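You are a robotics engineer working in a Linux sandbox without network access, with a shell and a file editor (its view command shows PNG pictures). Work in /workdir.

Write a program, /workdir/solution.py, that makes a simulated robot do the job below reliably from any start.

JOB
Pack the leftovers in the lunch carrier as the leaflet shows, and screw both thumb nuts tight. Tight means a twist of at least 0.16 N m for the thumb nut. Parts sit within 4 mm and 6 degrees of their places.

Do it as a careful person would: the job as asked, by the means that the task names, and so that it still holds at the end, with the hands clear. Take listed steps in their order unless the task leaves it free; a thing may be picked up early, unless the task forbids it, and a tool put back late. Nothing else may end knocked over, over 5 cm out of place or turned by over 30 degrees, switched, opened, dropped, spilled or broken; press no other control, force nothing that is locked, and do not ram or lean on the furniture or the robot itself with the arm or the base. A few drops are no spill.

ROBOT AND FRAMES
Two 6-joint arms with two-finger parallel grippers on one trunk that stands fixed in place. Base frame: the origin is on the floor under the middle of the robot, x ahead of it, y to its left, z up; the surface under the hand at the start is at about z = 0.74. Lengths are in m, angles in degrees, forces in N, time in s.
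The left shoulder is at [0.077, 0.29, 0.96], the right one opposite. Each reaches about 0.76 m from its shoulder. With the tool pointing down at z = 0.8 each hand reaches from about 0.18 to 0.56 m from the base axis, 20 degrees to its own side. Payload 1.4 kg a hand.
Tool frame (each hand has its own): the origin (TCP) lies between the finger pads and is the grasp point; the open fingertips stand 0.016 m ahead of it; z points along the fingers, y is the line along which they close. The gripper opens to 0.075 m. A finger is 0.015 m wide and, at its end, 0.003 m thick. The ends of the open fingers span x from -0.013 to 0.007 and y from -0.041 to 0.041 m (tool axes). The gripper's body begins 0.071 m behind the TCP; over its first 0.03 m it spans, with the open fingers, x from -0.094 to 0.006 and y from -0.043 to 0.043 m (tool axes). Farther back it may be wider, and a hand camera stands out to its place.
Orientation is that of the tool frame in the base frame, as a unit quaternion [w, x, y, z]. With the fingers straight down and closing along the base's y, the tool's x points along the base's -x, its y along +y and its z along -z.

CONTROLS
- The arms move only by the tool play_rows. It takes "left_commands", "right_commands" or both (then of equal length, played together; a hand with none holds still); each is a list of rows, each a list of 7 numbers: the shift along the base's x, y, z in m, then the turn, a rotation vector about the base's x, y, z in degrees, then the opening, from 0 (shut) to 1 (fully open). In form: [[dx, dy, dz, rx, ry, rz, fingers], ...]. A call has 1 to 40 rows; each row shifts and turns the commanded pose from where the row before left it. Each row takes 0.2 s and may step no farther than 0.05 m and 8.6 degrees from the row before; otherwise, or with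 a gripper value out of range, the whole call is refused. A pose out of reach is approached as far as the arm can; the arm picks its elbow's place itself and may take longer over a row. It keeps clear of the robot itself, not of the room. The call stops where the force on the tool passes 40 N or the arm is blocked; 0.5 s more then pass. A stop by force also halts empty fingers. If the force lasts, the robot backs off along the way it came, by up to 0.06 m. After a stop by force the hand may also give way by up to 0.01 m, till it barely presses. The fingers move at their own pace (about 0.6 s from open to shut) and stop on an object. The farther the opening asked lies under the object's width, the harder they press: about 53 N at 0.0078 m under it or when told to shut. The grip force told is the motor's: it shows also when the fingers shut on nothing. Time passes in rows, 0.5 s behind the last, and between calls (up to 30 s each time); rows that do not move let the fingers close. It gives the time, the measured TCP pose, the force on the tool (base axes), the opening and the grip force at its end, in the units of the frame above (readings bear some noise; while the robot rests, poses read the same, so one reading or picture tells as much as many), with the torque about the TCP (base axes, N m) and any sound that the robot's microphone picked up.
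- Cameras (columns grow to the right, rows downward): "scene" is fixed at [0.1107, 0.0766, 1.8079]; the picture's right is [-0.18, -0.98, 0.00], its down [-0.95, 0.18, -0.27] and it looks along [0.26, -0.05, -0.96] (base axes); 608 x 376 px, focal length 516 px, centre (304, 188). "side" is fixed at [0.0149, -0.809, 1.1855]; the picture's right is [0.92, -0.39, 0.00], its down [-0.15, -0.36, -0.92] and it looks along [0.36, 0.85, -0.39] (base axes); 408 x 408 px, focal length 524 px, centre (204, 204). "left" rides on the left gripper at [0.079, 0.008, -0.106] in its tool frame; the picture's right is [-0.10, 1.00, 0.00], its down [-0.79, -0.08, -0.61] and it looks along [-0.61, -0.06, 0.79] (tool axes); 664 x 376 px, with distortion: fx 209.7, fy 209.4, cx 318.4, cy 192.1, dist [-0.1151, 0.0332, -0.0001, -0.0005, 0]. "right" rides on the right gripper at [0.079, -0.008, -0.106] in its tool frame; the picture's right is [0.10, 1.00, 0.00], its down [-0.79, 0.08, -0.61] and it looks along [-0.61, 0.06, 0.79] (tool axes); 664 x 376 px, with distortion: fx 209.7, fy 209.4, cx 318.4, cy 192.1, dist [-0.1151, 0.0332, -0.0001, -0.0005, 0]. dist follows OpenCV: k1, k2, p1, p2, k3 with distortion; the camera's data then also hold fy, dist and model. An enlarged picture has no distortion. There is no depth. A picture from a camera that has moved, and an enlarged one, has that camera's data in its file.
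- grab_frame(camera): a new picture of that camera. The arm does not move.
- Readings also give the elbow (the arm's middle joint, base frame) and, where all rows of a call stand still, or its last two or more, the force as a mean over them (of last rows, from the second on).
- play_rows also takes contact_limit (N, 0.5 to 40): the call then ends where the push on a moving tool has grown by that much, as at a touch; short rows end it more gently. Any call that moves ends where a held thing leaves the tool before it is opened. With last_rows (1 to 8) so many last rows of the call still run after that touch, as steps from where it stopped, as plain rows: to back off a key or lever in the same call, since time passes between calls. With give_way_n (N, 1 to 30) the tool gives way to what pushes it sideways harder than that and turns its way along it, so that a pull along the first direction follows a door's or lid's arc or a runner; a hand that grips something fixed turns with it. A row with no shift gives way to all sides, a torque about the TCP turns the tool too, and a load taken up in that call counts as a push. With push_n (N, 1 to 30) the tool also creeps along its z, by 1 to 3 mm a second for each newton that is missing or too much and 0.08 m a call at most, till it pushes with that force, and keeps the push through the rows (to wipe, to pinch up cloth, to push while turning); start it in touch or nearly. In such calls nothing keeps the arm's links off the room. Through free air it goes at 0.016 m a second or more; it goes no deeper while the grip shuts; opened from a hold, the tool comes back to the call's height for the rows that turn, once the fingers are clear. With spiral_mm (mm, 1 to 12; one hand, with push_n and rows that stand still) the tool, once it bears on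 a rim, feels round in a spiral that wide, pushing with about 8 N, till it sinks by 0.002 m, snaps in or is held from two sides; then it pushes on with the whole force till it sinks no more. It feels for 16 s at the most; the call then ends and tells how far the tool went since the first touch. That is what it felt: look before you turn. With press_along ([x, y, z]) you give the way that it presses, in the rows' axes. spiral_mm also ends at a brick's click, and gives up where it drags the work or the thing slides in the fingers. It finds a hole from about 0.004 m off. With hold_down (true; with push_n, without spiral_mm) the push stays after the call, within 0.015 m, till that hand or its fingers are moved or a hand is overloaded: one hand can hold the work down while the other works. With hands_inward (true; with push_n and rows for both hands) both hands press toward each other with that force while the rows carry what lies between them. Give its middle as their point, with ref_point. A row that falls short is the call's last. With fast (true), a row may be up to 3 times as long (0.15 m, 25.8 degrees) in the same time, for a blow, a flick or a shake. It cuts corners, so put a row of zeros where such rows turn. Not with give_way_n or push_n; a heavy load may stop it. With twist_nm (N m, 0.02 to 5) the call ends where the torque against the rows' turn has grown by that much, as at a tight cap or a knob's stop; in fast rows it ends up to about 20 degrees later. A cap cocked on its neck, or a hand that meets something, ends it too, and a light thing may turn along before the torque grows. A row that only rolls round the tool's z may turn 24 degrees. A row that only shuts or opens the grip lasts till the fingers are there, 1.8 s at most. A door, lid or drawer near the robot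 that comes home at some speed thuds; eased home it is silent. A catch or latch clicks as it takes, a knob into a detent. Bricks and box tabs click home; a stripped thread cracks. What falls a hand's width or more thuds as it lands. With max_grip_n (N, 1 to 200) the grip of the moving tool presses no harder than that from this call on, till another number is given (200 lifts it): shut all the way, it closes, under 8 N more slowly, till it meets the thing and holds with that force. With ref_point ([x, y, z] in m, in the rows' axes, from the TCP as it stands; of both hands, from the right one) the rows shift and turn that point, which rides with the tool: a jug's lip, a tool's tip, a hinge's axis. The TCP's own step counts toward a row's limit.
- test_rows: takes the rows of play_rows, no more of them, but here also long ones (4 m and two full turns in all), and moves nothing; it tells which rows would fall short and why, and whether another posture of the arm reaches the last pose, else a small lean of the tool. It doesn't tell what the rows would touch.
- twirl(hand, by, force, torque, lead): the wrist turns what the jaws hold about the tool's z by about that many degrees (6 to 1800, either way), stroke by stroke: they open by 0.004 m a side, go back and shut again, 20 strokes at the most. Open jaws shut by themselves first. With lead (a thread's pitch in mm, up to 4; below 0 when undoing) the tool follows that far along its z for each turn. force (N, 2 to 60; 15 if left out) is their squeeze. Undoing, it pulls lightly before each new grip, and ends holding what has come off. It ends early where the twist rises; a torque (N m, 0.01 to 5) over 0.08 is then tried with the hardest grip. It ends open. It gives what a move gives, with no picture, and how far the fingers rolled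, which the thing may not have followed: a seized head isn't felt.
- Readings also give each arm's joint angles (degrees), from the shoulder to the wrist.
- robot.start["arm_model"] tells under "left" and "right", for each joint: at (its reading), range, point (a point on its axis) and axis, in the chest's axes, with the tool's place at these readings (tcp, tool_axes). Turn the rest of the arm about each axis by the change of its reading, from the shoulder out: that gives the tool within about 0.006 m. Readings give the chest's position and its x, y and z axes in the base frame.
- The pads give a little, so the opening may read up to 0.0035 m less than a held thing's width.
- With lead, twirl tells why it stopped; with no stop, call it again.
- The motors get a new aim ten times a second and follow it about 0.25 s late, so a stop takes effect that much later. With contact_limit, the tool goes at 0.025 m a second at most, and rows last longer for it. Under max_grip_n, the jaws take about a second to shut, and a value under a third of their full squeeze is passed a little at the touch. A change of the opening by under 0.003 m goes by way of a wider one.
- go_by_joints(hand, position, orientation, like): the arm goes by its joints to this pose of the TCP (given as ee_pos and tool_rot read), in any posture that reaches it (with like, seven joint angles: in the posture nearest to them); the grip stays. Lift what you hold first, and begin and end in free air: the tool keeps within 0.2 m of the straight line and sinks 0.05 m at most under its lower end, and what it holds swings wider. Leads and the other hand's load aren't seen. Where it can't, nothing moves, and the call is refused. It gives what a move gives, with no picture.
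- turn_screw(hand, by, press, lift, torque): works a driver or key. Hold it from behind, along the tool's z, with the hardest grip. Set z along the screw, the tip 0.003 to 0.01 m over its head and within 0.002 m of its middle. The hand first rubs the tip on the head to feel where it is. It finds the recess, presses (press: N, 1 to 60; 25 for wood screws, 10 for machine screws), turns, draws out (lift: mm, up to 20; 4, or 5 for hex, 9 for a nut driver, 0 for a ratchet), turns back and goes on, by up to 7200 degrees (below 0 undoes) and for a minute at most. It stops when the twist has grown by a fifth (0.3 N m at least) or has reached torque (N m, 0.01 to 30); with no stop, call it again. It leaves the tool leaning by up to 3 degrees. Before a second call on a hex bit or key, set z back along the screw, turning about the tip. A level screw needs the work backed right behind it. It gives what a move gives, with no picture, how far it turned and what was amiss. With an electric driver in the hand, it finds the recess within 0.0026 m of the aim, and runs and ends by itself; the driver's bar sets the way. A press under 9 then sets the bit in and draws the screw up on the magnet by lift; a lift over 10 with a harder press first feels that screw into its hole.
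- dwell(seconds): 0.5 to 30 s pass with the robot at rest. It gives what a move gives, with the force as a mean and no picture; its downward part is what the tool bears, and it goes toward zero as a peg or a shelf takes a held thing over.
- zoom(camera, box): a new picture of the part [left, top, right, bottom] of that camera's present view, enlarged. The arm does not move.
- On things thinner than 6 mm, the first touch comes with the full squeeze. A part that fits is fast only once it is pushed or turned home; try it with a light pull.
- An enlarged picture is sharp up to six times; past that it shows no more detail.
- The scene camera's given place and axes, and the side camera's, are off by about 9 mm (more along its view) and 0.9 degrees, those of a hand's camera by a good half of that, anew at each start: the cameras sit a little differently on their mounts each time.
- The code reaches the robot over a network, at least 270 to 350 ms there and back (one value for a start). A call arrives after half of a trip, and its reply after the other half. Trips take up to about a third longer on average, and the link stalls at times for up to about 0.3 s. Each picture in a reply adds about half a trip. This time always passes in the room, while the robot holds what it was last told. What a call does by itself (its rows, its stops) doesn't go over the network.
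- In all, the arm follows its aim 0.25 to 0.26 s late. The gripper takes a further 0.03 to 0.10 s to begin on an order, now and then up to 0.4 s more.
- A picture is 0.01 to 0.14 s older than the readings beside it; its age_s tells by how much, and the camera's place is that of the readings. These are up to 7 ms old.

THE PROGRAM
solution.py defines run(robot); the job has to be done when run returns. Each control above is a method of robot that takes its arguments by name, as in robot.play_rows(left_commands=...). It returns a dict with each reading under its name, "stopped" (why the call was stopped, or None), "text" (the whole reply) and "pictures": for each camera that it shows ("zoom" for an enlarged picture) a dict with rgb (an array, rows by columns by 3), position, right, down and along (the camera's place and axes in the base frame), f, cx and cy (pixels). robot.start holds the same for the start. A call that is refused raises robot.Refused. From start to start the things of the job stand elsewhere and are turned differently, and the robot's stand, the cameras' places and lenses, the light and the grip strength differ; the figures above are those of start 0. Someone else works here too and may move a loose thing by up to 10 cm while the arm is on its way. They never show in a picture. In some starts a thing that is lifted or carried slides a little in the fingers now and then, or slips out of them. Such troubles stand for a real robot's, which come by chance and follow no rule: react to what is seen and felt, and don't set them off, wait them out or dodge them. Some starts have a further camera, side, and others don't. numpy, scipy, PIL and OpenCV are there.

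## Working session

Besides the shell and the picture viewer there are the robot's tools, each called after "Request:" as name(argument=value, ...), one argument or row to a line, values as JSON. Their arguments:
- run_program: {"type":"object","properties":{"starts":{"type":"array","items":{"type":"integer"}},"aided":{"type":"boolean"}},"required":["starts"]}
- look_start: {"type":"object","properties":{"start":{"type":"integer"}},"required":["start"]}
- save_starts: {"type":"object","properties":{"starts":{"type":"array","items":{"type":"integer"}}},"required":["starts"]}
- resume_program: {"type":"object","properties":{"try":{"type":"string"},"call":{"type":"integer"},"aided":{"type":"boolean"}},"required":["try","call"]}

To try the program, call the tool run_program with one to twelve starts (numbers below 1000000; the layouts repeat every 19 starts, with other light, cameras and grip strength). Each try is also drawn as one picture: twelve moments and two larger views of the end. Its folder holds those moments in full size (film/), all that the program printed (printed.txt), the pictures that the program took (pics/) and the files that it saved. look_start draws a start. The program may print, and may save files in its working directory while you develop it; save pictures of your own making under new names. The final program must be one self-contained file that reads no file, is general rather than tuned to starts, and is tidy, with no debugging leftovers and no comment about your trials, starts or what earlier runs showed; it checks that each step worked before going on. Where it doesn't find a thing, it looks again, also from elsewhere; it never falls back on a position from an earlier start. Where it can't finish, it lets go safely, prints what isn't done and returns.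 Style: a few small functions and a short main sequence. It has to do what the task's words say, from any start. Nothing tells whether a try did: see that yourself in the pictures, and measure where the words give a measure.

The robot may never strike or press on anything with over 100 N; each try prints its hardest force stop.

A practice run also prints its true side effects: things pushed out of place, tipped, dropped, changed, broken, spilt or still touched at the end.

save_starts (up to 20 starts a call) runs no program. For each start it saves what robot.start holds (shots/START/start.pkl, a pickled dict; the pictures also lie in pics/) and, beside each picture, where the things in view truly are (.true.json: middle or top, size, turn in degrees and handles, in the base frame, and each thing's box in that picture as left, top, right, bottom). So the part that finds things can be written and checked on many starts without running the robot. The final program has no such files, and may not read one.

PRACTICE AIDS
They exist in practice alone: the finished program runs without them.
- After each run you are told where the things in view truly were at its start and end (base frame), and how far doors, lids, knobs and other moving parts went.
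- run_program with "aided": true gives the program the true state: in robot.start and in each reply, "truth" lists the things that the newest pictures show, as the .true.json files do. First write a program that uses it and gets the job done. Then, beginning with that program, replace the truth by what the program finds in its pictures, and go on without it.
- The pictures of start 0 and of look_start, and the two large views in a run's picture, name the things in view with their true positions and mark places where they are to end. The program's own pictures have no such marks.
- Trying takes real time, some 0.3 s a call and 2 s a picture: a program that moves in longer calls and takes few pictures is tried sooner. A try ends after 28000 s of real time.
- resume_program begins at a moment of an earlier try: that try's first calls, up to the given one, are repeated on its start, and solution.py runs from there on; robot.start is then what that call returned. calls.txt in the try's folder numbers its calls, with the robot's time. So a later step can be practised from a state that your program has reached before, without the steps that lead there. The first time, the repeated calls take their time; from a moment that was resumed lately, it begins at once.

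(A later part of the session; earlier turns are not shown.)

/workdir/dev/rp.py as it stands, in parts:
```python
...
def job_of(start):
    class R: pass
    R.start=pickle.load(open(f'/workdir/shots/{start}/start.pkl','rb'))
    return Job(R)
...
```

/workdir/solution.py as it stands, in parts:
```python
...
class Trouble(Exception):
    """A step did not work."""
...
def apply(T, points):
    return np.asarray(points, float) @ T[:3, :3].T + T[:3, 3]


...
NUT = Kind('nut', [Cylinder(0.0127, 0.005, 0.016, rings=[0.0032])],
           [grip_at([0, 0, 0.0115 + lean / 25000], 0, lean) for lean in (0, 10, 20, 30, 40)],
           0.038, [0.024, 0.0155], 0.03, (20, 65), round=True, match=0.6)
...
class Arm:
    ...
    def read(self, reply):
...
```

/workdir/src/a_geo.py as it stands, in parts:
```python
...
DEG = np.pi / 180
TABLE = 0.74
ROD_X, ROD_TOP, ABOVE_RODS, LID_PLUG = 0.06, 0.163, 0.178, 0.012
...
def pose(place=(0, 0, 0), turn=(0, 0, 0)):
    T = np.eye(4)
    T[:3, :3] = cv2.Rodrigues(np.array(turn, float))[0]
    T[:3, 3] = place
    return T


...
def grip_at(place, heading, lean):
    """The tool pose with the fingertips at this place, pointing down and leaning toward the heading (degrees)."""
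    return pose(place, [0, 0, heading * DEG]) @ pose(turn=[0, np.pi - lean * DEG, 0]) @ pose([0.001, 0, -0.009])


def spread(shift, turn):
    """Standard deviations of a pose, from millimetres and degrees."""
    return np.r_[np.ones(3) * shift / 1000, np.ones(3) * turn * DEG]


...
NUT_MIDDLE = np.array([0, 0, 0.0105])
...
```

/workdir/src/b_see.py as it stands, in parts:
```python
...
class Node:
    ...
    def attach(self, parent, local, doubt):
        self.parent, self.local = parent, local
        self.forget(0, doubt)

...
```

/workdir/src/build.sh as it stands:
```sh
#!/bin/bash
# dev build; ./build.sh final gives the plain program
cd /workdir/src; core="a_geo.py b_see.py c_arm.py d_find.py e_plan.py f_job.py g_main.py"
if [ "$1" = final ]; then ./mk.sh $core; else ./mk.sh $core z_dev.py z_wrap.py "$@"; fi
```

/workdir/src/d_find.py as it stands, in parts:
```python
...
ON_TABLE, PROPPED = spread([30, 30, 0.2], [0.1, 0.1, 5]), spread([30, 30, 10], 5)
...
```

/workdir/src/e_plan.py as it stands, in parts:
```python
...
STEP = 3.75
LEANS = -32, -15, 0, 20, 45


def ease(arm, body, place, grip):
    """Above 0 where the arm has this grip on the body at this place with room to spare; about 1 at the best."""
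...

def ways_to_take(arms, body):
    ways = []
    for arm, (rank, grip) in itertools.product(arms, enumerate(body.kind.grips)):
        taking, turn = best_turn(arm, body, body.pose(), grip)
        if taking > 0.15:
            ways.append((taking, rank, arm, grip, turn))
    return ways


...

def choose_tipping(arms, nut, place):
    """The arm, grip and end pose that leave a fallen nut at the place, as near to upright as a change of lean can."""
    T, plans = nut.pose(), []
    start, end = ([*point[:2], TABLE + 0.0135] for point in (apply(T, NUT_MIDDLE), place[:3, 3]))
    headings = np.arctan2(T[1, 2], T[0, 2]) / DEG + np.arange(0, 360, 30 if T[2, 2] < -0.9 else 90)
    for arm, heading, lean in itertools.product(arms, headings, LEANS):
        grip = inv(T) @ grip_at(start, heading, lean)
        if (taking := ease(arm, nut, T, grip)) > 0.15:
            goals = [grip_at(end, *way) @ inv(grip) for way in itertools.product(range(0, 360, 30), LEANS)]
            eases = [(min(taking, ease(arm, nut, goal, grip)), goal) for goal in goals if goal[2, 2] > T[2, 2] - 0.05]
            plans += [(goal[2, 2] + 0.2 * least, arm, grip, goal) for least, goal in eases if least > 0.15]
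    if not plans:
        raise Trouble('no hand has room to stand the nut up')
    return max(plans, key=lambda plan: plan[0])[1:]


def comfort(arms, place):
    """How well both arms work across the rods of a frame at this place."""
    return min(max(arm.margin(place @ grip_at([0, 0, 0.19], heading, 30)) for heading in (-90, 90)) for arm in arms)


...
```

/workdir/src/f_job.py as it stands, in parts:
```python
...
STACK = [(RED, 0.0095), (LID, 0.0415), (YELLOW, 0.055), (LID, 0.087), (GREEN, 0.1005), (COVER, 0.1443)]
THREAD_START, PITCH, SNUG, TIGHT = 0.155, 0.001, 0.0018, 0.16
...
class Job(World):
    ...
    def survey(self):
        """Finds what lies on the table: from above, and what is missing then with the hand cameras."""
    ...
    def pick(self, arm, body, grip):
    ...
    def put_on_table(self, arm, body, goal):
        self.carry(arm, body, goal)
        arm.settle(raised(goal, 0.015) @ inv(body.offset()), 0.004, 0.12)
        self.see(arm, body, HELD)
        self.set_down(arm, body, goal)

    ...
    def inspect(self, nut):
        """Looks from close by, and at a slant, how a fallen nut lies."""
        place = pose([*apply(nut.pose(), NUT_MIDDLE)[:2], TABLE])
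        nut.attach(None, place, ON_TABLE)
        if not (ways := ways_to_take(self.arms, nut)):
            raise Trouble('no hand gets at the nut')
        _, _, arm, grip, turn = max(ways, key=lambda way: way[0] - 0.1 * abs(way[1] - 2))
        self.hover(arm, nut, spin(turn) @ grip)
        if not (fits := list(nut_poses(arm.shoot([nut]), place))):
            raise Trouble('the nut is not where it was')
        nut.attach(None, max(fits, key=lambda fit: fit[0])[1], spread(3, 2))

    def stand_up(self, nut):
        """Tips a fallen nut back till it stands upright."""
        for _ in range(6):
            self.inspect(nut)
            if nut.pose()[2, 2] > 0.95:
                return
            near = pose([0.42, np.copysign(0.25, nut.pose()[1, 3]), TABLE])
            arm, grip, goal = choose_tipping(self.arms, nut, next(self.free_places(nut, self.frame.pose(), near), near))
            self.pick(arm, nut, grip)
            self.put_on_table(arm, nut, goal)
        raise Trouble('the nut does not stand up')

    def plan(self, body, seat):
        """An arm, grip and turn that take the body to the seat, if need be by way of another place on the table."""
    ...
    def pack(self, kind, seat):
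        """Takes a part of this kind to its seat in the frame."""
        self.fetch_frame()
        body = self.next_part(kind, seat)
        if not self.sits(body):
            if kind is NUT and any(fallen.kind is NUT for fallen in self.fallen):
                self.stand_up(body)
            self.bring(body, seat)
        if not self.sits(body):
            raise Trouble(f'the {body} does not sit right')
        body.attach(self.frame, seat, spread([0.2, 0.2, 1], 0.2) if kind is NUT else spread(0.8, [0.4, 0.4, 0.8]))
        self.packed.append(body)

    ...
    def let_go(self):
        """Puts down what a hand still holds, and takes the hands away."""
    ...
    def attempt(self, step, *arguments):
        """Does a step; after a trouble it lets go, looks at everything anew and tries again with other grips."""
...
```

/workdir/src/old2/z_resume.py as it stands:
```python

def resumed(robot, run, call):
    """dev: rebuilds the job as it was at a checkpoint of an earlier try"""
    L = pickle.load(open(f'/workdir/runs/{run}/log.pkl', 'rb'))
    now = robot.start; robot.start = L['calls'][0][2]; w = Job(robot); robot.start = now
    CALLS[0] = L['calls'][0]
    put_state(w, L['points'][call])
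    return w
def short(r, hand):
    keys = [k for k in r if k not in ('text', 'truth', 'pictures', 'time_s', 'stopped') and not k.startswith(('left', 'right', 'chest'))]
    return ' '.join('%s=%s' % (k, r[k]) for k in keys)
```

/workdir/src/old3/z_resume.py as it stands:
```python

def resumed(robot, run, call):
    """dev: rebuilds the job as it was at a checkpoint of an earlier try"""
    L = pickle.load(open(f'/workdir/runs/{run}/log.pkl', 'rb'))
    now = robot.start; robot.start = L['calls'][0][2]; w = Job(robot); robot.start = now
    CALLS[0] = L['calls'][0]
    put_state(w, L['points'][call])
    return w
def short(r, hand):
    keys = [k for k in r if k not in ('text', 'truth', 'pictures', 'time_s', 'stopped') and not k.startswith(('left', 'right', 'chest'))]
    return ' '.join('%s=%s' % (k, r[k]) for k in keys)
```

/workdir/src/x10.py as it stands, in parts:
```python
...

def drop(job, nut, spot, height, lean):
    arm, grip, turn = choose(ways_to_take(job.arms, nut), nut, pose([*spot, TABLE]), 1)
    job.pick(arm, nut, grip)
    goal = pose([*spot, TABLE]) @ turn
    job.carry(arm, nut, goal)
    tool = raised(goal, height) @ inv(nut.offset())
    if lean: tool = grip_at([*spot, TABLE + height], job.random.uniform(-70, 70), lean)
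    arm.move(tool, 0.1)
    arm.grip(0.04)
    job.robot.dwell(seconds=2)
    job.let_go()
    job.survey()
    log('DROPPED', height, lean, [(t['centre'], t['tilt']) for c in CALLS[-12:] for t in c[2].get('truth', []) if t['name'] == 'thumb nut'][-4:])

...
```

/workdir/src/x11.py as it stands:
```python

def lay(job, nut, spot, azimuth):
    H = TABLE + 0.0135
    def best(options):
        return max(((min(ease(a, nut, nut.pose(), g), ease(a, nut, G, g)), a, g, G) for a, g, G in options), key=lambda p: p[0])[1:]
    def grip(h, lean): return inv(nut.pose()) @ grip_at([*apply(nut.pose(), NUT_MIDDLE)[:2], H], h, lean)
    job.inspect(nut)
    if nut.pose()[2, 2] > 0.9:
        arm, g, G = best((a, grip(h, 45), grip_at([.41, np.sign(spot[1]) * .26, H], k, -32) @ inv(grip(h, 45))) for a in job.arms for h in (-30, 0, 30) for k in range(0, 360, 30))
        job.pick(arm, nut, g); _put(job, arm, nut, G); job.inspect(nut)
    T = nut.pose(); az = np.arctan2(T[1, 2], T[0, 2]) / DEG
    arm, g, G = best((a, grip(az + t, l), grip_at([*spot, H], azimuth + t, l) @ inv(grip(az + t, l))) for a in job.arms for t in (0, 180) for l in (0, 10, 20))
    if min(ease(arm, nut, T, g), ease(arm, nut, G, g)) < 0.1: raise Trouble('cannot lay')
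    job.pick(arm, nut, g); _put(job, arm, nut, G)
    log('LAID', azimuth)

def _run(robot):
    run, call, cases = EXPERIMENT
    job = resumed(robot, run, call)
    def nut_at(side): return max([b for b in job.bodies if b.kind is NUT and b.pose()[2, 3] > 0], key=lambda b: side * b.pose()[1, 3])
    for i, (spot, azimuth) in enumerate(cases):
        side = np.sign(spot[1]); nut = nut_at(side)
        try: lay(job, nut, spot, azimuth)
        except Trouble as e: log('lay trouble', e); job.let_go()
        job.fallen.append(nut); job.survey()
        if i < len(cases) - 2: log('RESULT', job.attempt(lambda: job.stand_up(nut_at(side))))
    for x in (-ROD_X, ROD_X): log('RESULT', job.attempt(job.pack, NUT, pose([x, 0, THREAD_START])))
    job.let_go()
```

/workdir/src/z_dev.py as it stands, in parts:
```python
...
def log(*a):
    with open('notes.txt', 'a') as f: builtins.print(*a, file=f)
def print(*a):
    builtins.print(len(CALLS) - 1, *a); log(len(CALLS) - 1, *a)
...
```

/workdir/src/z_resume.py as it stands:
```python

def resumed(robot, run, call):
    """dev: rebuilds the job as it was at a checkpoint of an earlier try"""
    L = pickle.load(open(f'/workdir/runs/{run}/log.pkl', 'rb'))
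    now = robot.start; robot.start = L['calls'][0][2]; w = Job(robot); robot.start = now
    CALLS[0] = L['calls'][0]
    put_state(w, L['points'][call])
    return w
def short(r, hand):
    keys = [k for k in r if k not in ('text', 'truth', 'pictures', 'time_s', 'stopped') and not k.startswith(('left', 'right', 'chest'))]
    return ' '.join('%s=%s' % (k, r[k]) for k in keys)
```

```bash
cd /workdir/runs; grep -h "traced seat" 038_start*/notes.txt | cut -c1-110; echo; grep -h -A1 "DROP \(mouth\|down\)" 038_start*/notes.txt | grep -c DROP; grep -h "survey \[(" 038_start*/notes.txt | cut -c1-140 | awk 'NR%2==0' | head -24; echo; awk '/## .* packing the yellow|## .*pack yellow/{p=1} p{print} /pack lid/{if(p&&n++>0)exit}' 038_start241/notes.txt | cut -c1-150 | head -50
```

```text
111  323s traced seat m 79 62 | z 0.782 t 0 xy [1 1] y -47 est 0.7806 t 0.1 w 40.2
282  809s traced seat m 69 57 | z 0.884 t 0 xy [1 0] y -92 est 0.8849 t 0.3 w 39.7
367 1057s traced seat m 85 75 | z 0.895 t 0 xy [ 2 60] y -169 est 0.8934 t 0.3 w 38.1
199  582s traced seat m 77 70 | z 0.795 t 0 xy [ 0 -1] y -93 est 0.7939 t 0.6 w 22.1
227  654s traced seat m 74 61 | z 0.827 t 0 xy [-1 -1] y -87 est 0.8259 t 0.4 w 40.1
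 63  173s traced seat m 77 74 | z 0.750 t 0 xy [-1 -1] y -94 est 0.7509 t 0.8 w 21.9
201  582s traced seat m 75 60 | z 0.827 t 0 xy [0 1] y 161 est 0.8269 t 0.1 w 40.0
246  704s traced seat m 72 69 | z 0.841 t 0 xy [0 1] y -94 est 0.8409 t 0.4 w 22.2
353 1010s traced seat m 85 55 | z 0.895 t 0 xy [ 5 60] y 93 est 0.8953 t 0.9 w 38.0
193  557s traced seat m 42 48 53 | z 0.827 t 21 xy [0 0] y 85 est 0.8236 t 14.4 w 22.1
394 1099s traced seat m 70 58 | z 0.841 t 0 xy [0 0] y -106 est 0.8408 t 0.7 w 21.9
106  305s traced seat m 82 63 | z 0.782 t 0 xy [0 1] y -59 est 0.7806 t 0.3 w 39.9
232  658s traced seat m 76 67 | z 0.841 t 0 xy [-1  0] y -90 est 0.8400 t 1.0 w 21.8

19
survey [('lid', [0.537, -0.294, 0.74], 0)]
survey [('green tier', [0.389, 0.197, 0.74], 0), ('green tier', [0.389, 0.197, 0.74], 0)]
survey [('nut', [0.349, -0.219, 0.74], 0), ('nut', [0.349, -0.219, 0.74], 0)]
survey [('yellow tier', [0.52, 0.164, 0.74], 0)]
survey [('nut', [0.387, -0.011, 0.74], 0)]
survey [('frame', [0.485, 0.01, 0.74], 0)]
survey [('frame', [0.482, 0.012, 0.74], 0)]
survey [('frame', [0.482, 0.012, 0.74], 0), ('cover', [0.526, -0.14, 0.745], 1)]
survey [('frame', [0.482, 0.012, 0.74], 0), ('nut', [0.377, -0.039, 0.74], 0)]
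survey [('lid', [0.341, -0.085, 0.74], 0)]
survey [('yellow tier', [0.475, 0.264, 0.74], 0), ('yellow tier', [0.475, 0.264, 0.74], 0)]
survey [('nut', [0.294, 0.156, 0.74], 0)]
survey [('lid', [0.38, -0.359, 0.74], 0)]
survey [('red tier', [0.418, 0.391, 0.74], 0)]
survey [('lid', [0.36, -0.284, 0.74], 0)]

## 163 pack yellow tier 
pack yellow tier left [0.004 0.047 0.044] 20
172  513s at grip   err  -0.1   0.5  -0.3 r  0.1  0.1 -0.0 m 59 74 76 | z 0.740 t 0 xy [ 16 168] y 90 est 0.7400 t 0.0 w 22.6
175  517s lifted    err  -0.3   0.9   0.3 r  0.3 -0.3  0.7 m 79 | z 0.764 t 1 xy [ 15 168] y 90 est 0.7650 t 0.8 w 3.9
181  532s align     err   0.8   0.2  -1.4 r  0.1  0.2  0.3 m 69 68 | z 0.913 t 2 xy [0 1] y 86 est 0.9167 t 0.2 w 4.2
187  548s align     err  -0.3  -0.5  -0.0 r -0.2  0.1 -0.2 m 68 75 70 | z 0.879 t 2 xy [0 1] y 85 est 0.8811 t 0.2 w 4.2
187 DROP mouth yellow tier
190 Trouble: practice drop mouth
193  557s traced seat m 42 48 53 | z 0.827 t 21 xy [0 0] y 85 est 0.8236 t 14.4 w 22.1
survey []
pack yellow tier left [0.004 0.047 0.044] 20
206  603s at grip   err -12.6   4.3 -20.5 r -1.2 -1.3 -0.2 m 49 51 54 | z 0.817 t 25 xy [2 0] y 85 est 0.8253 t 17.2 w 21.7
209  607s lifted    err   3.1  -2.6  -4.3 r -1.3 -7.1  3.2 m 25 52 | z 0.824 t 8 xy [-6  1] y 67 est 0.8344 t 8.3 w 4.0
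219  631s align     err  -0.1   0.9  -1.6 r  0.5 -0.1  1.4 m 56 57 60 | z 0.918 t 0 xy [0 3] y 60 est 0.9165 t 0.5 w 4.0
224  644s align     err  -0.7   0.3  -0.6 r  0.0  0.0 -0.4 m 55 56 65 | z 0.880 t 2 xy [0 3] y 52 est 0.8805 t 0.1 w 4.0
226  649s lower     err  -0.6  -0.0   0.0 r  0.2 -0.0 -6.4 m 57 58 61 | z 0.859 t 2 xy [1 3] y 53 est 0.8601 t 0.2 w 4.0
243  695s align     err   1.6  -1.2   1.1 r  0.5  0.8 -1.1 m 63 77 69 | z 0.881 t 1 xy [2 5] y 74 est 0.8822 t 1.0 w 4.0
245  700s lower     err   1.7  -4.2  12.4 r -1.7 -0.1 -0.1 m 74 65 | z 0.870 t 3 xy [4 3] y 75 est 0.8725 t 1.7 w 4.0
258  734s align     err  -0.9   0.8  -0.4 r  0.1  0.0 -0.1 m 70 77 69 | z 0.880 t 1 xy [-1  2] y 76 est 0.8807 t 0.1 w 4.0
260  739s lower     err  -1.6  -0.9   3.1 r -0.8  0.5 -0.7 m 74 65 | z 0.861 t 2 xy [0 0] y 75 est 0.8632 t 0.9 w 4.0
262  745s lower     err   0.3   2.5 -11.7 r  3.4 -2.6 -1.2 m 63 56 63 | z 0.794 t 8 xy [ 0 -1] y 74 est 0.7934 t 4.3 w 4.0
262 Trouble: the yellow tier sticks on the rods
268  763s released  err   0.0   0.0   0.0 r -0.0  0.0 -0.0 | z 0.740 t 0 xy [ -5 177] y 98 est 0.7400 t 0.0 w 21.8
survey []
pack yellow tier left [0.005 0.047 0.043] 30
280  806s at grip   err  -1.9   1.4   0.2 r -0.3 -0.0  0.1 m 75 72 76 | z 0.740 t 0 xy [ -5 177] y 98 est 0.7400 t 0.1 w 21.8
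283  809s lifted    err   1.0   1.2  -0.6 r  0.6 -0.3 -0.8 m 77 | z 0.764 t 0 xy [ -6 176] y 97 est 0.7648 t 0.8 w 4.1
290  826s align     err  -0.6  -1.1   1.7 r -0.4 -0.0  0.1 m 73 58 58 | z 0.918 t 2 xy [1 1] y 74 est 0.9198 t 0.4 w 4.1
292  831s align     err  -1.0  -0.4   0.2 r -0.1  0.2 -0.2 m 73 68 | z 0.880 t 2 xy [1 1] y 74 est 0.8813 t 0.2 w 4.1
294  836s lower     err  -1.6   0.5  -3.8 r  0.4  0.2 -0.5 m 73 63 | z 0.855 t 1 xy [0 0] y 74 est 0.8564 t 0.4 w 4.1
296  842s lower     err  -1.1  -0.1   1.1 r -0.1  0.1 -0.2 m 78 66 | z 0.805 t 2 xy [1 1] y 74 est 0.8062 t 0.2 w 4.1
298  846s lower     err  -1.5  -0.3   1.7 r -0.3  0.0 -0.4 m 78 64 | z 0.801 t 2 xy [1 0] y 74 est 0.8019 t 0.3 w 4.1
301  854s released  err  -0.0  -0.0   0.0 r  0.0 -0.0 -0.0 | z 0.795 t 0 xy [1 0] y 74 est 0.7951 t 0.0 w 22.3
## 302 pack lid 
pack lid right [-0.003  0.005  0.019] 30
```

```bash
cd /workdir/dev; cat > t72.py <<'E'
from rp import *
w=job_of(226); w.leaflet=np.array([0.624,0.04,TABLE]); w.table=(np.array([.33,-.33]),np.array([.6,.44]))
w.frame.attach(None,pose([.472,.009,TABLE],[0,0,-92*DEG]),spread(1,1))
for b,(k,h) in zip([w.bodies[i] for i in (0,4,1,5,2,3)],STACK): b.attach(w.frame,pose([0,0,h]),spread(.8,.4))
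nut=w.bodies[7]
part=int(sys.argv[1])
spots=[(.434,.084),(.402,.0),(.47,.097),(.46,-.08),(.53,.06),(.61,.15),(.61,-.12),(.56,0.0)][part::2]
for x,y in spots:
    nut.attach(None,pose([x,y,TABLE]),ON_TABLE); n=len(ways_to_take(w.arms,nut)); out=[]
    for az in (0,60,120,180,240,300):
        nut.attach(None,pose([x,y,TABLE+.0122],[0,0,az*DEG])@pose(turn=[0,np.pi/2,0])@pose(-NUT_MIDDLE),ON_TABLE)
        t=time.time()
        try:
            arm,grip,goal=choose_tipping(w.arms,nut,pose([.42,np.copysign(.25,y),TABLE])); out.append('%s %.1f%s'%(arm.hand[0],goal[2,2],' F'*int(abs(grip[2,1])>.7)))
        except Trouble: out.append('--')
    print((x,y),'look',n,out,'%.0fs'%(time.time()-t),flush=True)
E
(python t72.py 0 & python t72.py 1; wait)
```

```text
(0.402, 0.0) look 0 ['--', '--', 'l 0.0 F', '--', '--', 'l 0.0 F'] 1s
(0.434, 0.084) look 0 ['--', 'l 0.0 F', 'l 1.0', '--', 'l 0.0 F', 'l 0.0'] 1s
(0.46, -0.08) look 0 ['r 0.0 F', 'r 0.0', '--', 'r 0.0 F', 'r 1.0', '--'] 0s
(0.47, 0.097) look 0 ['l 0.0 F', '--', '--', 'l 0.0 F', '--', '--'] 0s
(0.61, 0.15) look 1 ['l 0.0', '--', '--', 'l 1.0', '--', '--'] 0s
(0.53, 0.06) look 0 ['--', '--', '--', '--', '--', '--'] 0s
(0.56, 0.0) look 0 ['r -0.0 F', '--', '--', 'r 0.0 F', '--', '--'] 0s
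(0.61, -0.12) look 1 ['r 0.0', '--', '--', 'r 1.0', '--', '--'] 0s
```

```bash
cd /workdir/dev; cat > t73.py <<'E'
from rp import *
w=job_of(226); w.leaflet=np.array([0.624,0.04,TABLE]); w.table=(np.array([.33,-.33]),np.array([.6,.44]))
w.frame.attach(None,pose([.472,.009,TABLE],[0,0,-92*DEG]),spread(1,1))
for b,(k,h) in zip([w.bodies[i] for i in (0,4,1,5,2,3)],STACK): b.attach(w.frame,pose([0,0,h]),spread(.8,.4))
nut=w.bodies[7]
for gap_ in (0.013,0.02,0.035):
  print('gap',gap_)
  for a in range(60,301,20):
    p=np.array([.472+(0.056+gap_)*np.cos(a*DEG),.009+(0.073+gap_)*np.sin(a*DEG),TABLE])
    nut.attach(None,pose(p),ON_TABLE); out=[]
    for lean in (-36,-32,30,40,45,48):
        e=[(max(ease(arm,nut,nut.pose(),grip_at([0,0,.0135],h,lean)) for arm in w.arms),h) for h in range(0,360,15)]
        out.append('%d: %.2f (%d)'%(lean,max(e)[0],sum(x[0]>0.15 for x in e)))
    print(a,p[:2].round(3),' | '.join(out))
E
python t73.py
```

```text
gap 0.013
60 [0.506 0.083] -36: 0.20 (1) | -32: 0.20 (1) | 30: -0.60 (0) | 40: -0.03 (0) | 45: -0.05 (0) | 48: 0.20 (1)
80 [0.484 0.094] -36: 0.36 (3) | -32: 0.11 (0) | 30: -0.41 (0) | 40: -0.00 (0) | 45: 0.09 (0) | 48: 0.28 (3)
100 [0.46  0.094] -36: 0.18 (1) | -32: 0.07 (0) | 30: -0.42 (0) | 40: 0.09 (0) | 45: 0.29 (2) | 48: 0.37 (3)
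120 [0.438 0.083] -36: 0.14 (0) | -32: 0.14 (0) | 30: -0.60 (0) | 40: 0.09 (0) | 45: 0.45 (3) | 48: 0.48 (4)
140 [0.419 0.064] -36: 0.42 (2) | -32: 0.39 (2) | 30: -0.93 (0) | 40: -0.13 (0) | 45: 0.40 (2) | 48: 0.53 (4)
160 [0.407 0.038] -36: 0.40 (2) | -32: 0.29 (2) | 30: -1.00 (0) | 40: -0.52 (0) | 45: 0.08 (0) | 48: 0.41 (2)
180 [0.403 0.009] -36: 0.26 (2) | -32: 0.23 (2) | 30: -1.00 (0) | 40: -0.56 (0) | 45: 0.03 (0) | 48: 0.39 (3)
200 [ 0.407 -0.02 ] -36: 0.38 (2) | -32: 0.28 (2) | 30: -1.00 (0) | 40: -0.52 (0) | 45: 0.08 (0) | 48: 0.41 (2)
220 [ 0.419 -0.046] -36: 0.39 (2) | -32: 0.35 (3) | 30: -0.93 (0) | 40: -0.13 (0) | 45: 0.37 (2) | 48: 0.49 (3)
240 [ 0.437 -0.065] -36: 0.12 (0) | -32: 0.12 (0) | 30: -0.60 (0) | 40: -0.00 (0) | 45: 0.32 (3) | 48: 0.42 (4)
260 [ 0.46  -0.076] -36: 0.27 (1) | -32: 0.10 (0) | 30: -0.45 (0) | 40: -0.02 (0) | 45: 0.12 (0) | 48: 0.32 (4)
280 [ 0.484 -0.076] -36: 0.47 (3) | -32: 0.22 (1) | 30: -0.41 (0) | 40: -0.05 (0) | 45: 0.17 (1) | 48: 0.26 (2)
300 [ 0.506 -0.065] -36: 0.22 (1) | -32: 0.23 (1) | 30: -0.60 (0) | 40: -0.06 (0) | 45: -0.02 (0) | 48: 0.25 (1)
gap 0.02
60 [0.51 0.09] -36: 0.42 (2) | -32: 0.39 (2) | 30: -0.24 (0) | 40: 0.06 (0) | 45: 0.28 (1) | 48: 0.48 (1)
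80 [0.485 0.101] -36: 0.58 (2) | -32: 0.22 (2) | 30: -0.19 (0) | 40: 0.06 (0) | 45: 0.38 (3) | 48: 0.65 (4)
100 [0.459 0.101] -36: 0.51 (3) | -32: 0.26 (2) | 30: -0.37 (0) | 40: 0.10 (0) | 45: 0.49 (5) | 48: 0.68 (6)
120 [0.434 0.09 ] -36: 0.35 (3) | -32: 0.32 (3) | 30: -0.17 (0) | 40: 0.36 (2) | 45: 0.74 (4) | 48: 0.69 (5)
140 [0.414 0.069] -36: 0.57 (2) | -32: 0.68 (2) | 30: -0.50 (0) | 40: 0.31 (1) | 45: 0.70 (5) | 48: 0.68 (6)
160 [0.401 0.041] -36: 0.56 (4) | -32: 0.57 (4) | 30: -0.85 (0) | 40: -0.09 (0) | 45: 0.51 (4) | 48: 0.69 (6)
180 [0.396 0.009] -36: 0.48 (6) | -32: 0.41 (6) | 30: -0.96 (0) | 40: -0.14 (0) | 45: 0.46 (3) | 48: 0.69 (5)
200 [ 0.401 -0.023] -36: 0.53 (4) | -32: 0.57 (4) | 30: -0.85 (0) | 40: -0.09 (0) | 45: 0.51 (4) | 48: 0.69 (6)
220 [ 0.414 -0.051] -36: 0.57 (2) | -32: 0.66 (3) | 30: -0.50 (0) | 40: 0.31 (1) | 45: 0.68 (4) | 48: 0.69 (6)
240 [ 0.434 -0.072] -36: 0.35 (2) | -32: 0.32 (2) | 30: -0.23 (0) | 40: 0.36 (1) | 45: 0.66 (4) | 48: 0.69 (5)
260 [ 0.459 -0.083] -36: 0.51 (3) | -32: 0.18 (1) | 30: -0.18 (0) | 40: 0.09 (0) | 45: 0.42 (5) | 48: 0.68 (5)
280 [ 0.485 -0.083] -36: 0.58 (3) | -32: 0.36 (2) | 30: -0.34 (0) | 40: 0.07 (0) | 45: 0.36 (2) | 48: 0.65 (3)
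300 [ 0.51  -0.072] -36: 0.44 (2) | -32: 0.41 (2) | 30: -0.24 (0) | 40: 0.05 (0) | 45: 0.32 (1) | 48: 0.51 (1)
gap 0.035
60 [0.518 0.103] -36: 0.55 (1) | -32: 0.77 (2) | 30: 0.15 (1) | 40: 0.53 (2) | 45: 1.06 (4) | 48: 0.69 (5)
80 [0.488 0.115] -36: 0.58 (3) | -32: 0.90 (4) | 30: 0.07 (0) | 40: 0.73 (3) | 45: 1.06 (5) | 48: 0.69 (6)
100 [0.456 0.115] -36: 0.59 (4) | -32: 0.84 (4) | 30: 0.13 (0) | 40: 0.75 (7) | 45: 1.10 (9) | 48: 0.69 (8)
120 [0.426 0.103] -36: 0.59 (6) | -32: 0.81 (6) | 30: 0.27 (4) | 40: 1.10 (10) | 45: 1.10 (11) | 48: 0.69 (11)
140 [0.402 0.078] -36: 0.59 (8) | -32: 0.89 (8) | 30: 0.44 (4) | 40: 1.10 (11) | 45: 1.10 (13) | 48: 0.69 (12)
160 [0.386 0.046] -36: 0.59 (10) | -32: 0.90 (9) | 30: 0.07 (0) | 40: 0.83 (4) | 45: 1.10 (8) | 48: 0.69 (8)
180 [0.381 0.009] -36: 0.58 (6) | -32: 0.90 (8) | 30: -0.02 (0) | 40: 0.78 (5) | 45: 1.10 (7) | 48: 0.69 (9)
200 [ 0.386 -0.028] -36: 0.58 (9) | -32: 0.90 (8) | 30: 0.07 (0) | 40: 0.83 (4) | 45: 1.10 (8) | 48: 0.69 (8)
220 [ 0.402 -0.06 ] -36: 0.60 (8) | -32: 0.90 (8) | 30: 0.44 (5) | 40: 1.10 (11) | 45: 1.10 (13) | 48: 0.69 (13)
240 [ 0.426 -0.085] -36: 0.58 (7) | -32: 0.86 (8) | 30: 0.16 (2) | 40: 1.00 (8) | 45: 1.10 (9) | 48: 0.69 (11)
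260 [ 0.456 -0.097] -36: 0.59 (5) | -32: 0.78 (5) | 30: 0.10 (0) | 40: 0.77 (5) | 45: 1.10 (6) | 48: 0.69 (7)
280 [ 0.488 -0.097] -36: 0.58 (4) | -32: 0.90 (4) | 30: 0.15 (0) | 40: 0.72 (4) | 45: 1.07 (5) | 48: 0.69 (5)
300 [ 0.518 -0.085] -36: 0.56 (2) | -32: 0.88 (2) | 30: 0.33 (1) | 40: 0.62 (4) | 45: 1.06 (5) | 48: 0.69 (5)
```

```bash
cd /workdir/src; python - <<'E'
def sub(f,a,b):
    s=open(f).read(); assert s.count(a)==1,(f,a,s.count(a)); open(f,'w').write(s.replace(a,b))
sub('e_plan.py',"LEANS = -32, -15, 0, 20, 45\n","LEANS = -32, -15, 0, 20, 45, 48\nFLAT_GRIP = grip_at([0, 0, 0.0135], 0, LEANS[-1])\n")
sub('e_plan.py',"""def ways_to_take(arms, body):
    ways = []
    for arm, (rank, grip) in itertools.product(arms, enumerate(body.kind.grips)):""","""def ways_to_take(arms, body, *more_grips):
    ways = []
    for arm, (rank, grip) in itertools.product(arms, enumerate([*body.kind.grips, *more_grips])):""")
s=open('e_plan.py').read()
a=s.index('def choose_tipping('); b=s.index('def comfort(')
s=s[:a]+'''def choose_tipping(arms, nut, place):
    """The arm, grip and end pose that leave a nut at the place, as near to upright as a change of lean can.

    A nut on its side is gripped square to its axis where there is room for that."""
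    T, plans = nut.pose(), []
    start, end = ([*point[:2], TABLE + 0.0135] for point in (apply(T, NUT_MIDDLE), place[:3, 3]))
    ends = [grip_at(end, heading, lean) for heading in range(0, 360, 30) for lean in LEANS]
    for step in 30 if abs(T[2, 2]) > 0.9 else 90, 15:
        for arm, turn, lean in itertools.product(arms, range(0, 360, step), LEANS):
            grip = inv(T) @ grip_at(start, np.arctan2(T[1, 2], T[0, 2]) / DEG + turn, lean)
            taking = ease(arm, nut, T, grip)
            for goal in ends @ inv(grip) if taking > 0.15 else []:
                if goal[2, 2] > T[2, 2] - 0.05 and (least := min(taking, ease(arm, nut, goal, grip))) > 0.15:
                    plans.append((goal[2, 2] + 0.2 * least, arm, grip, goal))
        if plans:
            return max(plans, key=lambda plan: plan[0])[1:]
    raise Trouble('no hand has room to stand the nut up')


'''+s[b:]
open('e_plan.py','w').write(s)
sub('f_job.py',"if not (ways := ways_to_take(self.arms, nut)):","if not (ways := ways_to_take(self.arms, nut, FLAT_GRIP)):")
sub('f_job.py','''        """Tips a fallen nut back till it stands upright."""''','''        """Moves and tips a fallen or hemmed-in nut till it stands upright in the open."""''')
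sub('f_job.py',"if nut.pose()[2, 2] > 0.95:","if nut.pose()[2, 2] > 0.95 and ways_to_take(self.arms, nut):")
sub('f_job.py',"""            if kind is NUT and any(fallen.kind is NUT for fallen in self.fallen):
""","""            if kind is NUT and (any(b.kind is NUT for b in self.fallen) or not ways_to_take(self.arms, body)):
""")
sub('f_job.py','''how a fallen nut lies."""''','''how a nut lies."""''')
E
./build.sh final; awk 'length>120' ../solution.py; cd ../dev; sed -i 's/n=len(ways_to_take(w.arms,nut))/n=len(ways_to_take(w.arms,nut,FLAT_GRIP))/; s/(.56,0.0)\]/(.56,0.0),(.42,.25)]/' t72.py; (python t72.py 0 & python t72.py 1; wait); grep "##" ../runs/038_start242/notes.txt; grep "##" ../runs/038_start234/notes.txt; tail -5 ../src/x11.py >/dev/null; ls -t ../runs | head -12; grep -n EXPERIMENT ../runs/033*/solution.py | head
```

```text
(0.402, 0.0) look 2 ['l 0.0', 'l 0.0 F', 'l 0.0 F', 'l 1.0', 'l 0.9', 'l 0.0 F'] 1s
(0.434, 0.084) look 2 ['l 0.0 F', 'l 0.0 F', 'l 1.0', 'l 0.9', 'l 0.0 F', 'l 0.1'] 1s
(0.46, -0.08) look 1 ['r 0.0 F', 'r 0.1', 'r 0.0 F', 'r 0.0 F', 'r 1.0', 'r 1.0'] 9s
(0.47, 0.097) look 1 ['l 0.0 F', 'l 1.0', 'l 1.0', 'l 0.0 F', 'l 0.0', 'l 0.0'] 1s
(0.61, 0.15) look 2 ['l 0.1', 'l 0.0 F', 'l 0.5 F', 'l 1.0', 'l 0.5 F', 'l 0.0 F'] 3s
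(0.53, 0.06) look 0 ['--', '--', '--', '--', '--', '--'] 3s
(0.56, 0.0) look 0 ['r -0.0 F', '--', '--', 'r 0.0 F', 'r 0.9', 'r 0.9'] 3s
(0.61, -0.12) look 2 ['r 0.1', 'r 0.0 F', 'r 0.5 F', 'r 1.0', 'r 0.5 F', 'r 0.0 F'] 3s
(0.42, 0.25) look 7 ['l 0.7', 'l 0.9', 'l 1.0', 'l 1.0', 'l 1.0', 'l 0.9'] 7s
## 0 g 
## 20 pack red tier 
## 75 pack lid 
## 111 pack yellow tier 
## 159 pack lid 
## 203 pack green tier 
## 237 pack cover 
## 261 pack nut 
## 283 pack nut 
## 332 <lambda> 0 0.0018
## 332 <lambda> 1
## 332 <lambda> 0
## 332 <lambda> 1
## 0 g 
## 20 pack red tier 
## 86 pack lid 
## 116 pack yellow tier 
## 166 pack lid 
## 209 pack green tier 
## 257 pack cover 
## 286 pack nut 
## 340 pack nut 
## 371 <lambda> 0 0.0018
## 371 <lambda> 1
## 371 <lambda> 0
## 371 <lambda> 1
038_start241
038_start226
038_start235
038_start234
038_start240
038_start242
036_start232
036_start231
036_start233
036_start229
036_start230
036_start228
1460:    run, call, cases = EXPERIMENT
1490:    run, call, cases = EXPERIMENT
1503:EXPERIMENT = '029_start105', 190, [((.42, .3), 0), ((.42, -.28), 0), ((.38, .35), 180), ((.5, -.33), 140), ((.52, .33), 35), ((.36, -.15), 20), ((.36, .333), 70), ((.45, -.2), -150)]
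```

```bash
cd /workdir/src; python - <<'E'
s=open('x10.py').read()
head=s[:s.index('def drop(')]
open('x13.py','w').write(head+'''
def lay(job, nut, spot, azimuth):
    H = TABLE + 0.0135
    def best(options):
        q, *rest = max(((min(ease(a, nut, nut.pose(), g), ease(a, nut, G, g)), a, g, G) for a, g, G in options), key=lambda p: p[0])
        if q < 0.1: raise Trouble('cannot lay %.2f' % q)
        return rest
    def grip(h, lean): return inv(nut.pose()) @ grip_at([*apply(nut.pose(), NUT_MIDDLE)[:2], H], h, lean)
    job.inspect(nut)
    if azimuth is None:
        arm, g, G = best((a, grip(h, 48), grip_at([*spot, H], k, 48) @ inv(grip(h, 48))) for a in job.arms for h in (-60, -30, 0, 30, 60) for k in range(0, 360, 15))
    else:
        if nut.pose()[2, 2] > 0.9:
            arm, g, G = best((a, grip(h, 45), grip_at([.40, np.sign(spot[1]) * .26, H], k, -32) @ inv(grip(h, 45))) for a in job.arms for h in (-30, 0, 30) for k in range(0, 360, 30))
            job.pick(arm, nut, g); job.put_on_table(arm, nut, G); job.inspect(nut)
        T = nut.pose(); az = np.arctan2(T[1, 2], T[0, 2]) / DEG
        arm, g, G = best((a, grip(az + t, l), grip_at([*spot, H], azimuth + t, l) @ inv(grip(az + t, l))) for a in job.arms for t in range(0, 360, 90) for l in LEANS)
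    job.pick(arm, nut, g); job.put_on_table(arm, nut, G)
    log('LAID', spot, azimuth)

_tipping = choose_tipping
def choose_tipping(arms, nut, place):
    if CTX.pop('oblique', None):
        T = nut.pose(); az = np.arctan2(T[1, 2], T[0, 2]) / DEG; start = [*apply(T, NUT_MIDDLE)[:2], TABLE + 0.0135]
        opts = [(a, inv(T) @ grip_at(start, az + t, 48), k) for a in arms for t in (35, 125, 215, 305) for k in (-30, 0, 30)]
        a, g, k = max(opts, key=lambda o: min(ease(o[0], nut, T, o[1]), ease(o[0], nut, grip_at([*place[:2, 3], start[2]], o[2], 48) @ inv(o[1]), o[1])))
        log('OBLIQUE'); return a, g, grip_at([*place[:2, 3], start[2]], k, 48) @ inv(g)
    r = _tipping(arms, nut, place); log('tipping', round(nut.pose()[2, 2], 2), '->', round(r[2][2, 2], 2), 'faces %.1f' % abs(r[1][2, 1])); return r

def _run(robot):
    job = resumed(robot, '038_start242', 261)
    def nut_at(side): return max([b for b in job.bodies if b.kind is NUT and b.pose()[2, 3] > 0], key=lambda b: side * b.pose()[1, 3])
    def ring(a, gap=0.017): return .464 + (0.056 + gap) * np.cos(a * DEG), -.01 + (0.073 + gap) * np.sin(a * DEG)
    cases = [(1, ring(130), -50), (-1, ring(225), 135), (1, (.42, .3), 20), (-1, ring(200), None)]
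    for i, (side, spot, azimuth) in enumerate(cases):
        nut = nut_at(side)
        try: lay(job, nut, spot, azimuth)
        except Trouble as e: log('lay trouble', e); job.let_go()
        if azimuth is None: job.fallen.clear()
        else: job.fallen.append(nut)
        job.survey(); CTX['oblique'] = i == 2
        if i < 3: log('RESULT', job.attempt(lambda: job.stand_up(nut_at(side))))
    for x in (-ROD_X, ROD_X): log('RESULT', job.attempt(job.pack, NUT, pose([x, 0, THREAD_START])))
    job.let_go()
''')
E
./build.sh z_resume.py x13.py
```

```text
(no output)
```

Request:
resume_program(
  try="038_start242",
  call=261,
  aided=true,
)

```text
start 242: the program ran to its end; ended at 1730 s after 338 calls; force stops 0; side effects: none; picture: runs/039_start242/film.png
truly, at the start (base frame, m): carrier frame middle [0.464, -0.01, 0.821], turned -90.0 degrees; fried rice tier middle [0.414, 0.397, 0.762], turned -20.0 degrees; chicken tier middle [0.482, 0.173, 0.762], turned -93.0 degrees; broccoli tier middle [0.341, 0.164, 0.762], turned -94.0 degrees; inner lid middle [0.339, -0.158, 0.747], turned -89.0 degrees; inner lid middle [0.363, -0.28, 0.747], turned -91.0 degrees; carrier cover middle [0.479, -0.187, 0.762], turned -89.0 degrees; thumb nut middle [0.349, -0.013, 0.748], turned 38.0 degrees; thumb nut middle [0.426, 0.281, 0.748], turned 5.0 degrees; carrier leaflet middle [0.608, -0.01, 0.888], turned -90.0 degrees
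truly, at the end (base frame, m): carrier frame middle [0.464, -0.01, 0.821], turned -90.0 degrees; fried rice tier middle [0.464, -0.009, 0.772], turned -90.0 degrees; chicken tier middle [0.464, -0.01, 0.817], turned -90.0 degrees; broccoli tier middle [0.463, -0.01, 0.863], turned -90.0 degrees; inner lid middle [0.464, -0.009, 0.788], turned -59.0 degrees; inner lid middle [0.464, -0.009, 0.834], turned -32.0 degrees; carrier cover middle [0.464, -0.01, 0.906], turned -90.0 degrees; thumb nut middle [0.464, -0.07, 0.903], turned 142.0 degrees; thumb nut middle [0.464, 0.05, 0.903], turned 67.0 degrees; short log middle [0.404, -0.63, 0.754], turned -3.0 degrees; window log middle [0.334, -0.76, 0.754], turned -92.0 degrees; door log middle [0.394, -0.76, 0.754], turned -87.0 degrees; window log middle [0.459, -0.76, 0.754], turned -88.0 degrees
```

```bash
cd /workdir; cat runs/039_start242/notes.txt 2>/dev/null | grep -E "LAID|RESULT|Trouble|lay trouble" | head -30; cd src; cat build.sh; ./build.sh final; cd ..; wc solution.py; awk 'length>120' solution.py | head; python -m pyflakes solution.py 2>&1 | head
```

```text
lay trouble cannot lay -0.40
RESULT True
lay trouble cannot lay -0.25
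RESULT True
LAID (0.42, 0.3) 20
RESULT True
LAID (np.float64(0.3954024386826287), np.float64(-0.040781812899310176)) None
RESULT True
RESULT True
#!/bin/bash
# dev build; ./build.sh final gives the plain program
cd /workdir/src; core="a_geo.py b_see.py c_arm.py d_find.py e_plan.py f_job.py g_main.py"
if [ "$1" = final ]; then ./mk.sh $core; else ./mk.sh $core z_dev.py z_wrap.py "$@"; fi
 1337  8390 66456 solution.py
python3.13: No module named pyflakes
```

```bash
cd /workdir; cp solution.py final_040.py; python -c "import ast;ast.parse(open('solution.py').read())"; grep -n "open(\|pickle\|truth\|print(" solution.py | head -20; tail -60 solution.py
```

```text
1322:                print('Trouble:', trouble)
1337:    print('Not done: ' + ', '.join(step[0] for step in steps) if steps else 'Done.')
        if self.play_of(nut) > max(play, 0) + 0.002:
            raise Trouble('the nut is not down on the cover')

    def put_back(self, arm, body):
        """Leaves the held body on its seat if it is there, or else where it was taken from."""
        if self.sits(body):
            return self.put_on_seat(arm, body)
        self.carry(arm, body, self.homes[body])
        arm.settle(raised(self.homes[body], 0.015) @ inv(body.offset()), 0.004, 0.12)
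        self.set_down(arm, body, self.homes[body])

    def trace(self, arm, body):
        """Looks on its seat for a body that left the fingers right over it; any other counts as fallen."""
        if body in self.seats and self.miss(body, self.seats[body])[0] < 0.015:
            with suppress(Trouble):
                self.release(arm, body, self.frame.pose() @ self.seats[body], self.frame)
                return self.see(arm, body, RELEASED)
        arm.load = None
        body.attach(None, body.pose(), ON_TABLE)
        self.fallen.append(body)

    def let_go(self):
        """Puts down what a hand still holds, and takes the hands away."""
        for arm in self.arms:
            for _ in range(3):
                if arm.load and arm.holds(arm.load):
                    with suppress(Trouble):
                        self.put_back(arm, arm.load)
            if arm.load:
                self.trace(arm, arm.load)
            if arm.opening == 0:
                arm.grip(min(arm.width + 0.018, 0.075))
        self.make_way()

    def attempt(self, step, *arguments):
        """Does a step; after a trouble it lets go, looks at everything anew and tries again with other grips."""
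        for tries, self.waver in enumerate((0, 0, 0.2, 0.4, 0.5, 0.6) * 2):
            try:
                if tries:
                    self.let_go()
                    self.survey()
                step(*arguments)
                return True
            except (Trouble, self.robot.Refused) as trouble:
                print('Trouble:', trouble)
        return False


def run(robot):
    job = Job(robot)
    steps = [('finding the parts', job.survey)]
    steps += [(f'packing the {kind.name}', job.pack, kind, pose([0, 0, height])) for kind, height in STACK]
    steps += [('putting on a nut', job.pack, NUT, pose([x, 0, THREAD_START])) for x in (-ROD_X, ROD_X)]
    steps += [('running nut 1 down', job.screw, 0, SNUG)]
    steps += [(f'tightening nut {number + 1}', job.screw, number) for number in (1, 0, 1)]
    while steps and job.attempt(*steps[0][1:]):
        del steps[0]
    with suppress(Trouble, robot.Refused):
        job.let_go()
    print('Not done: ' + ', '.join(step[0] for step in steps) if steps else 'Done.')
```

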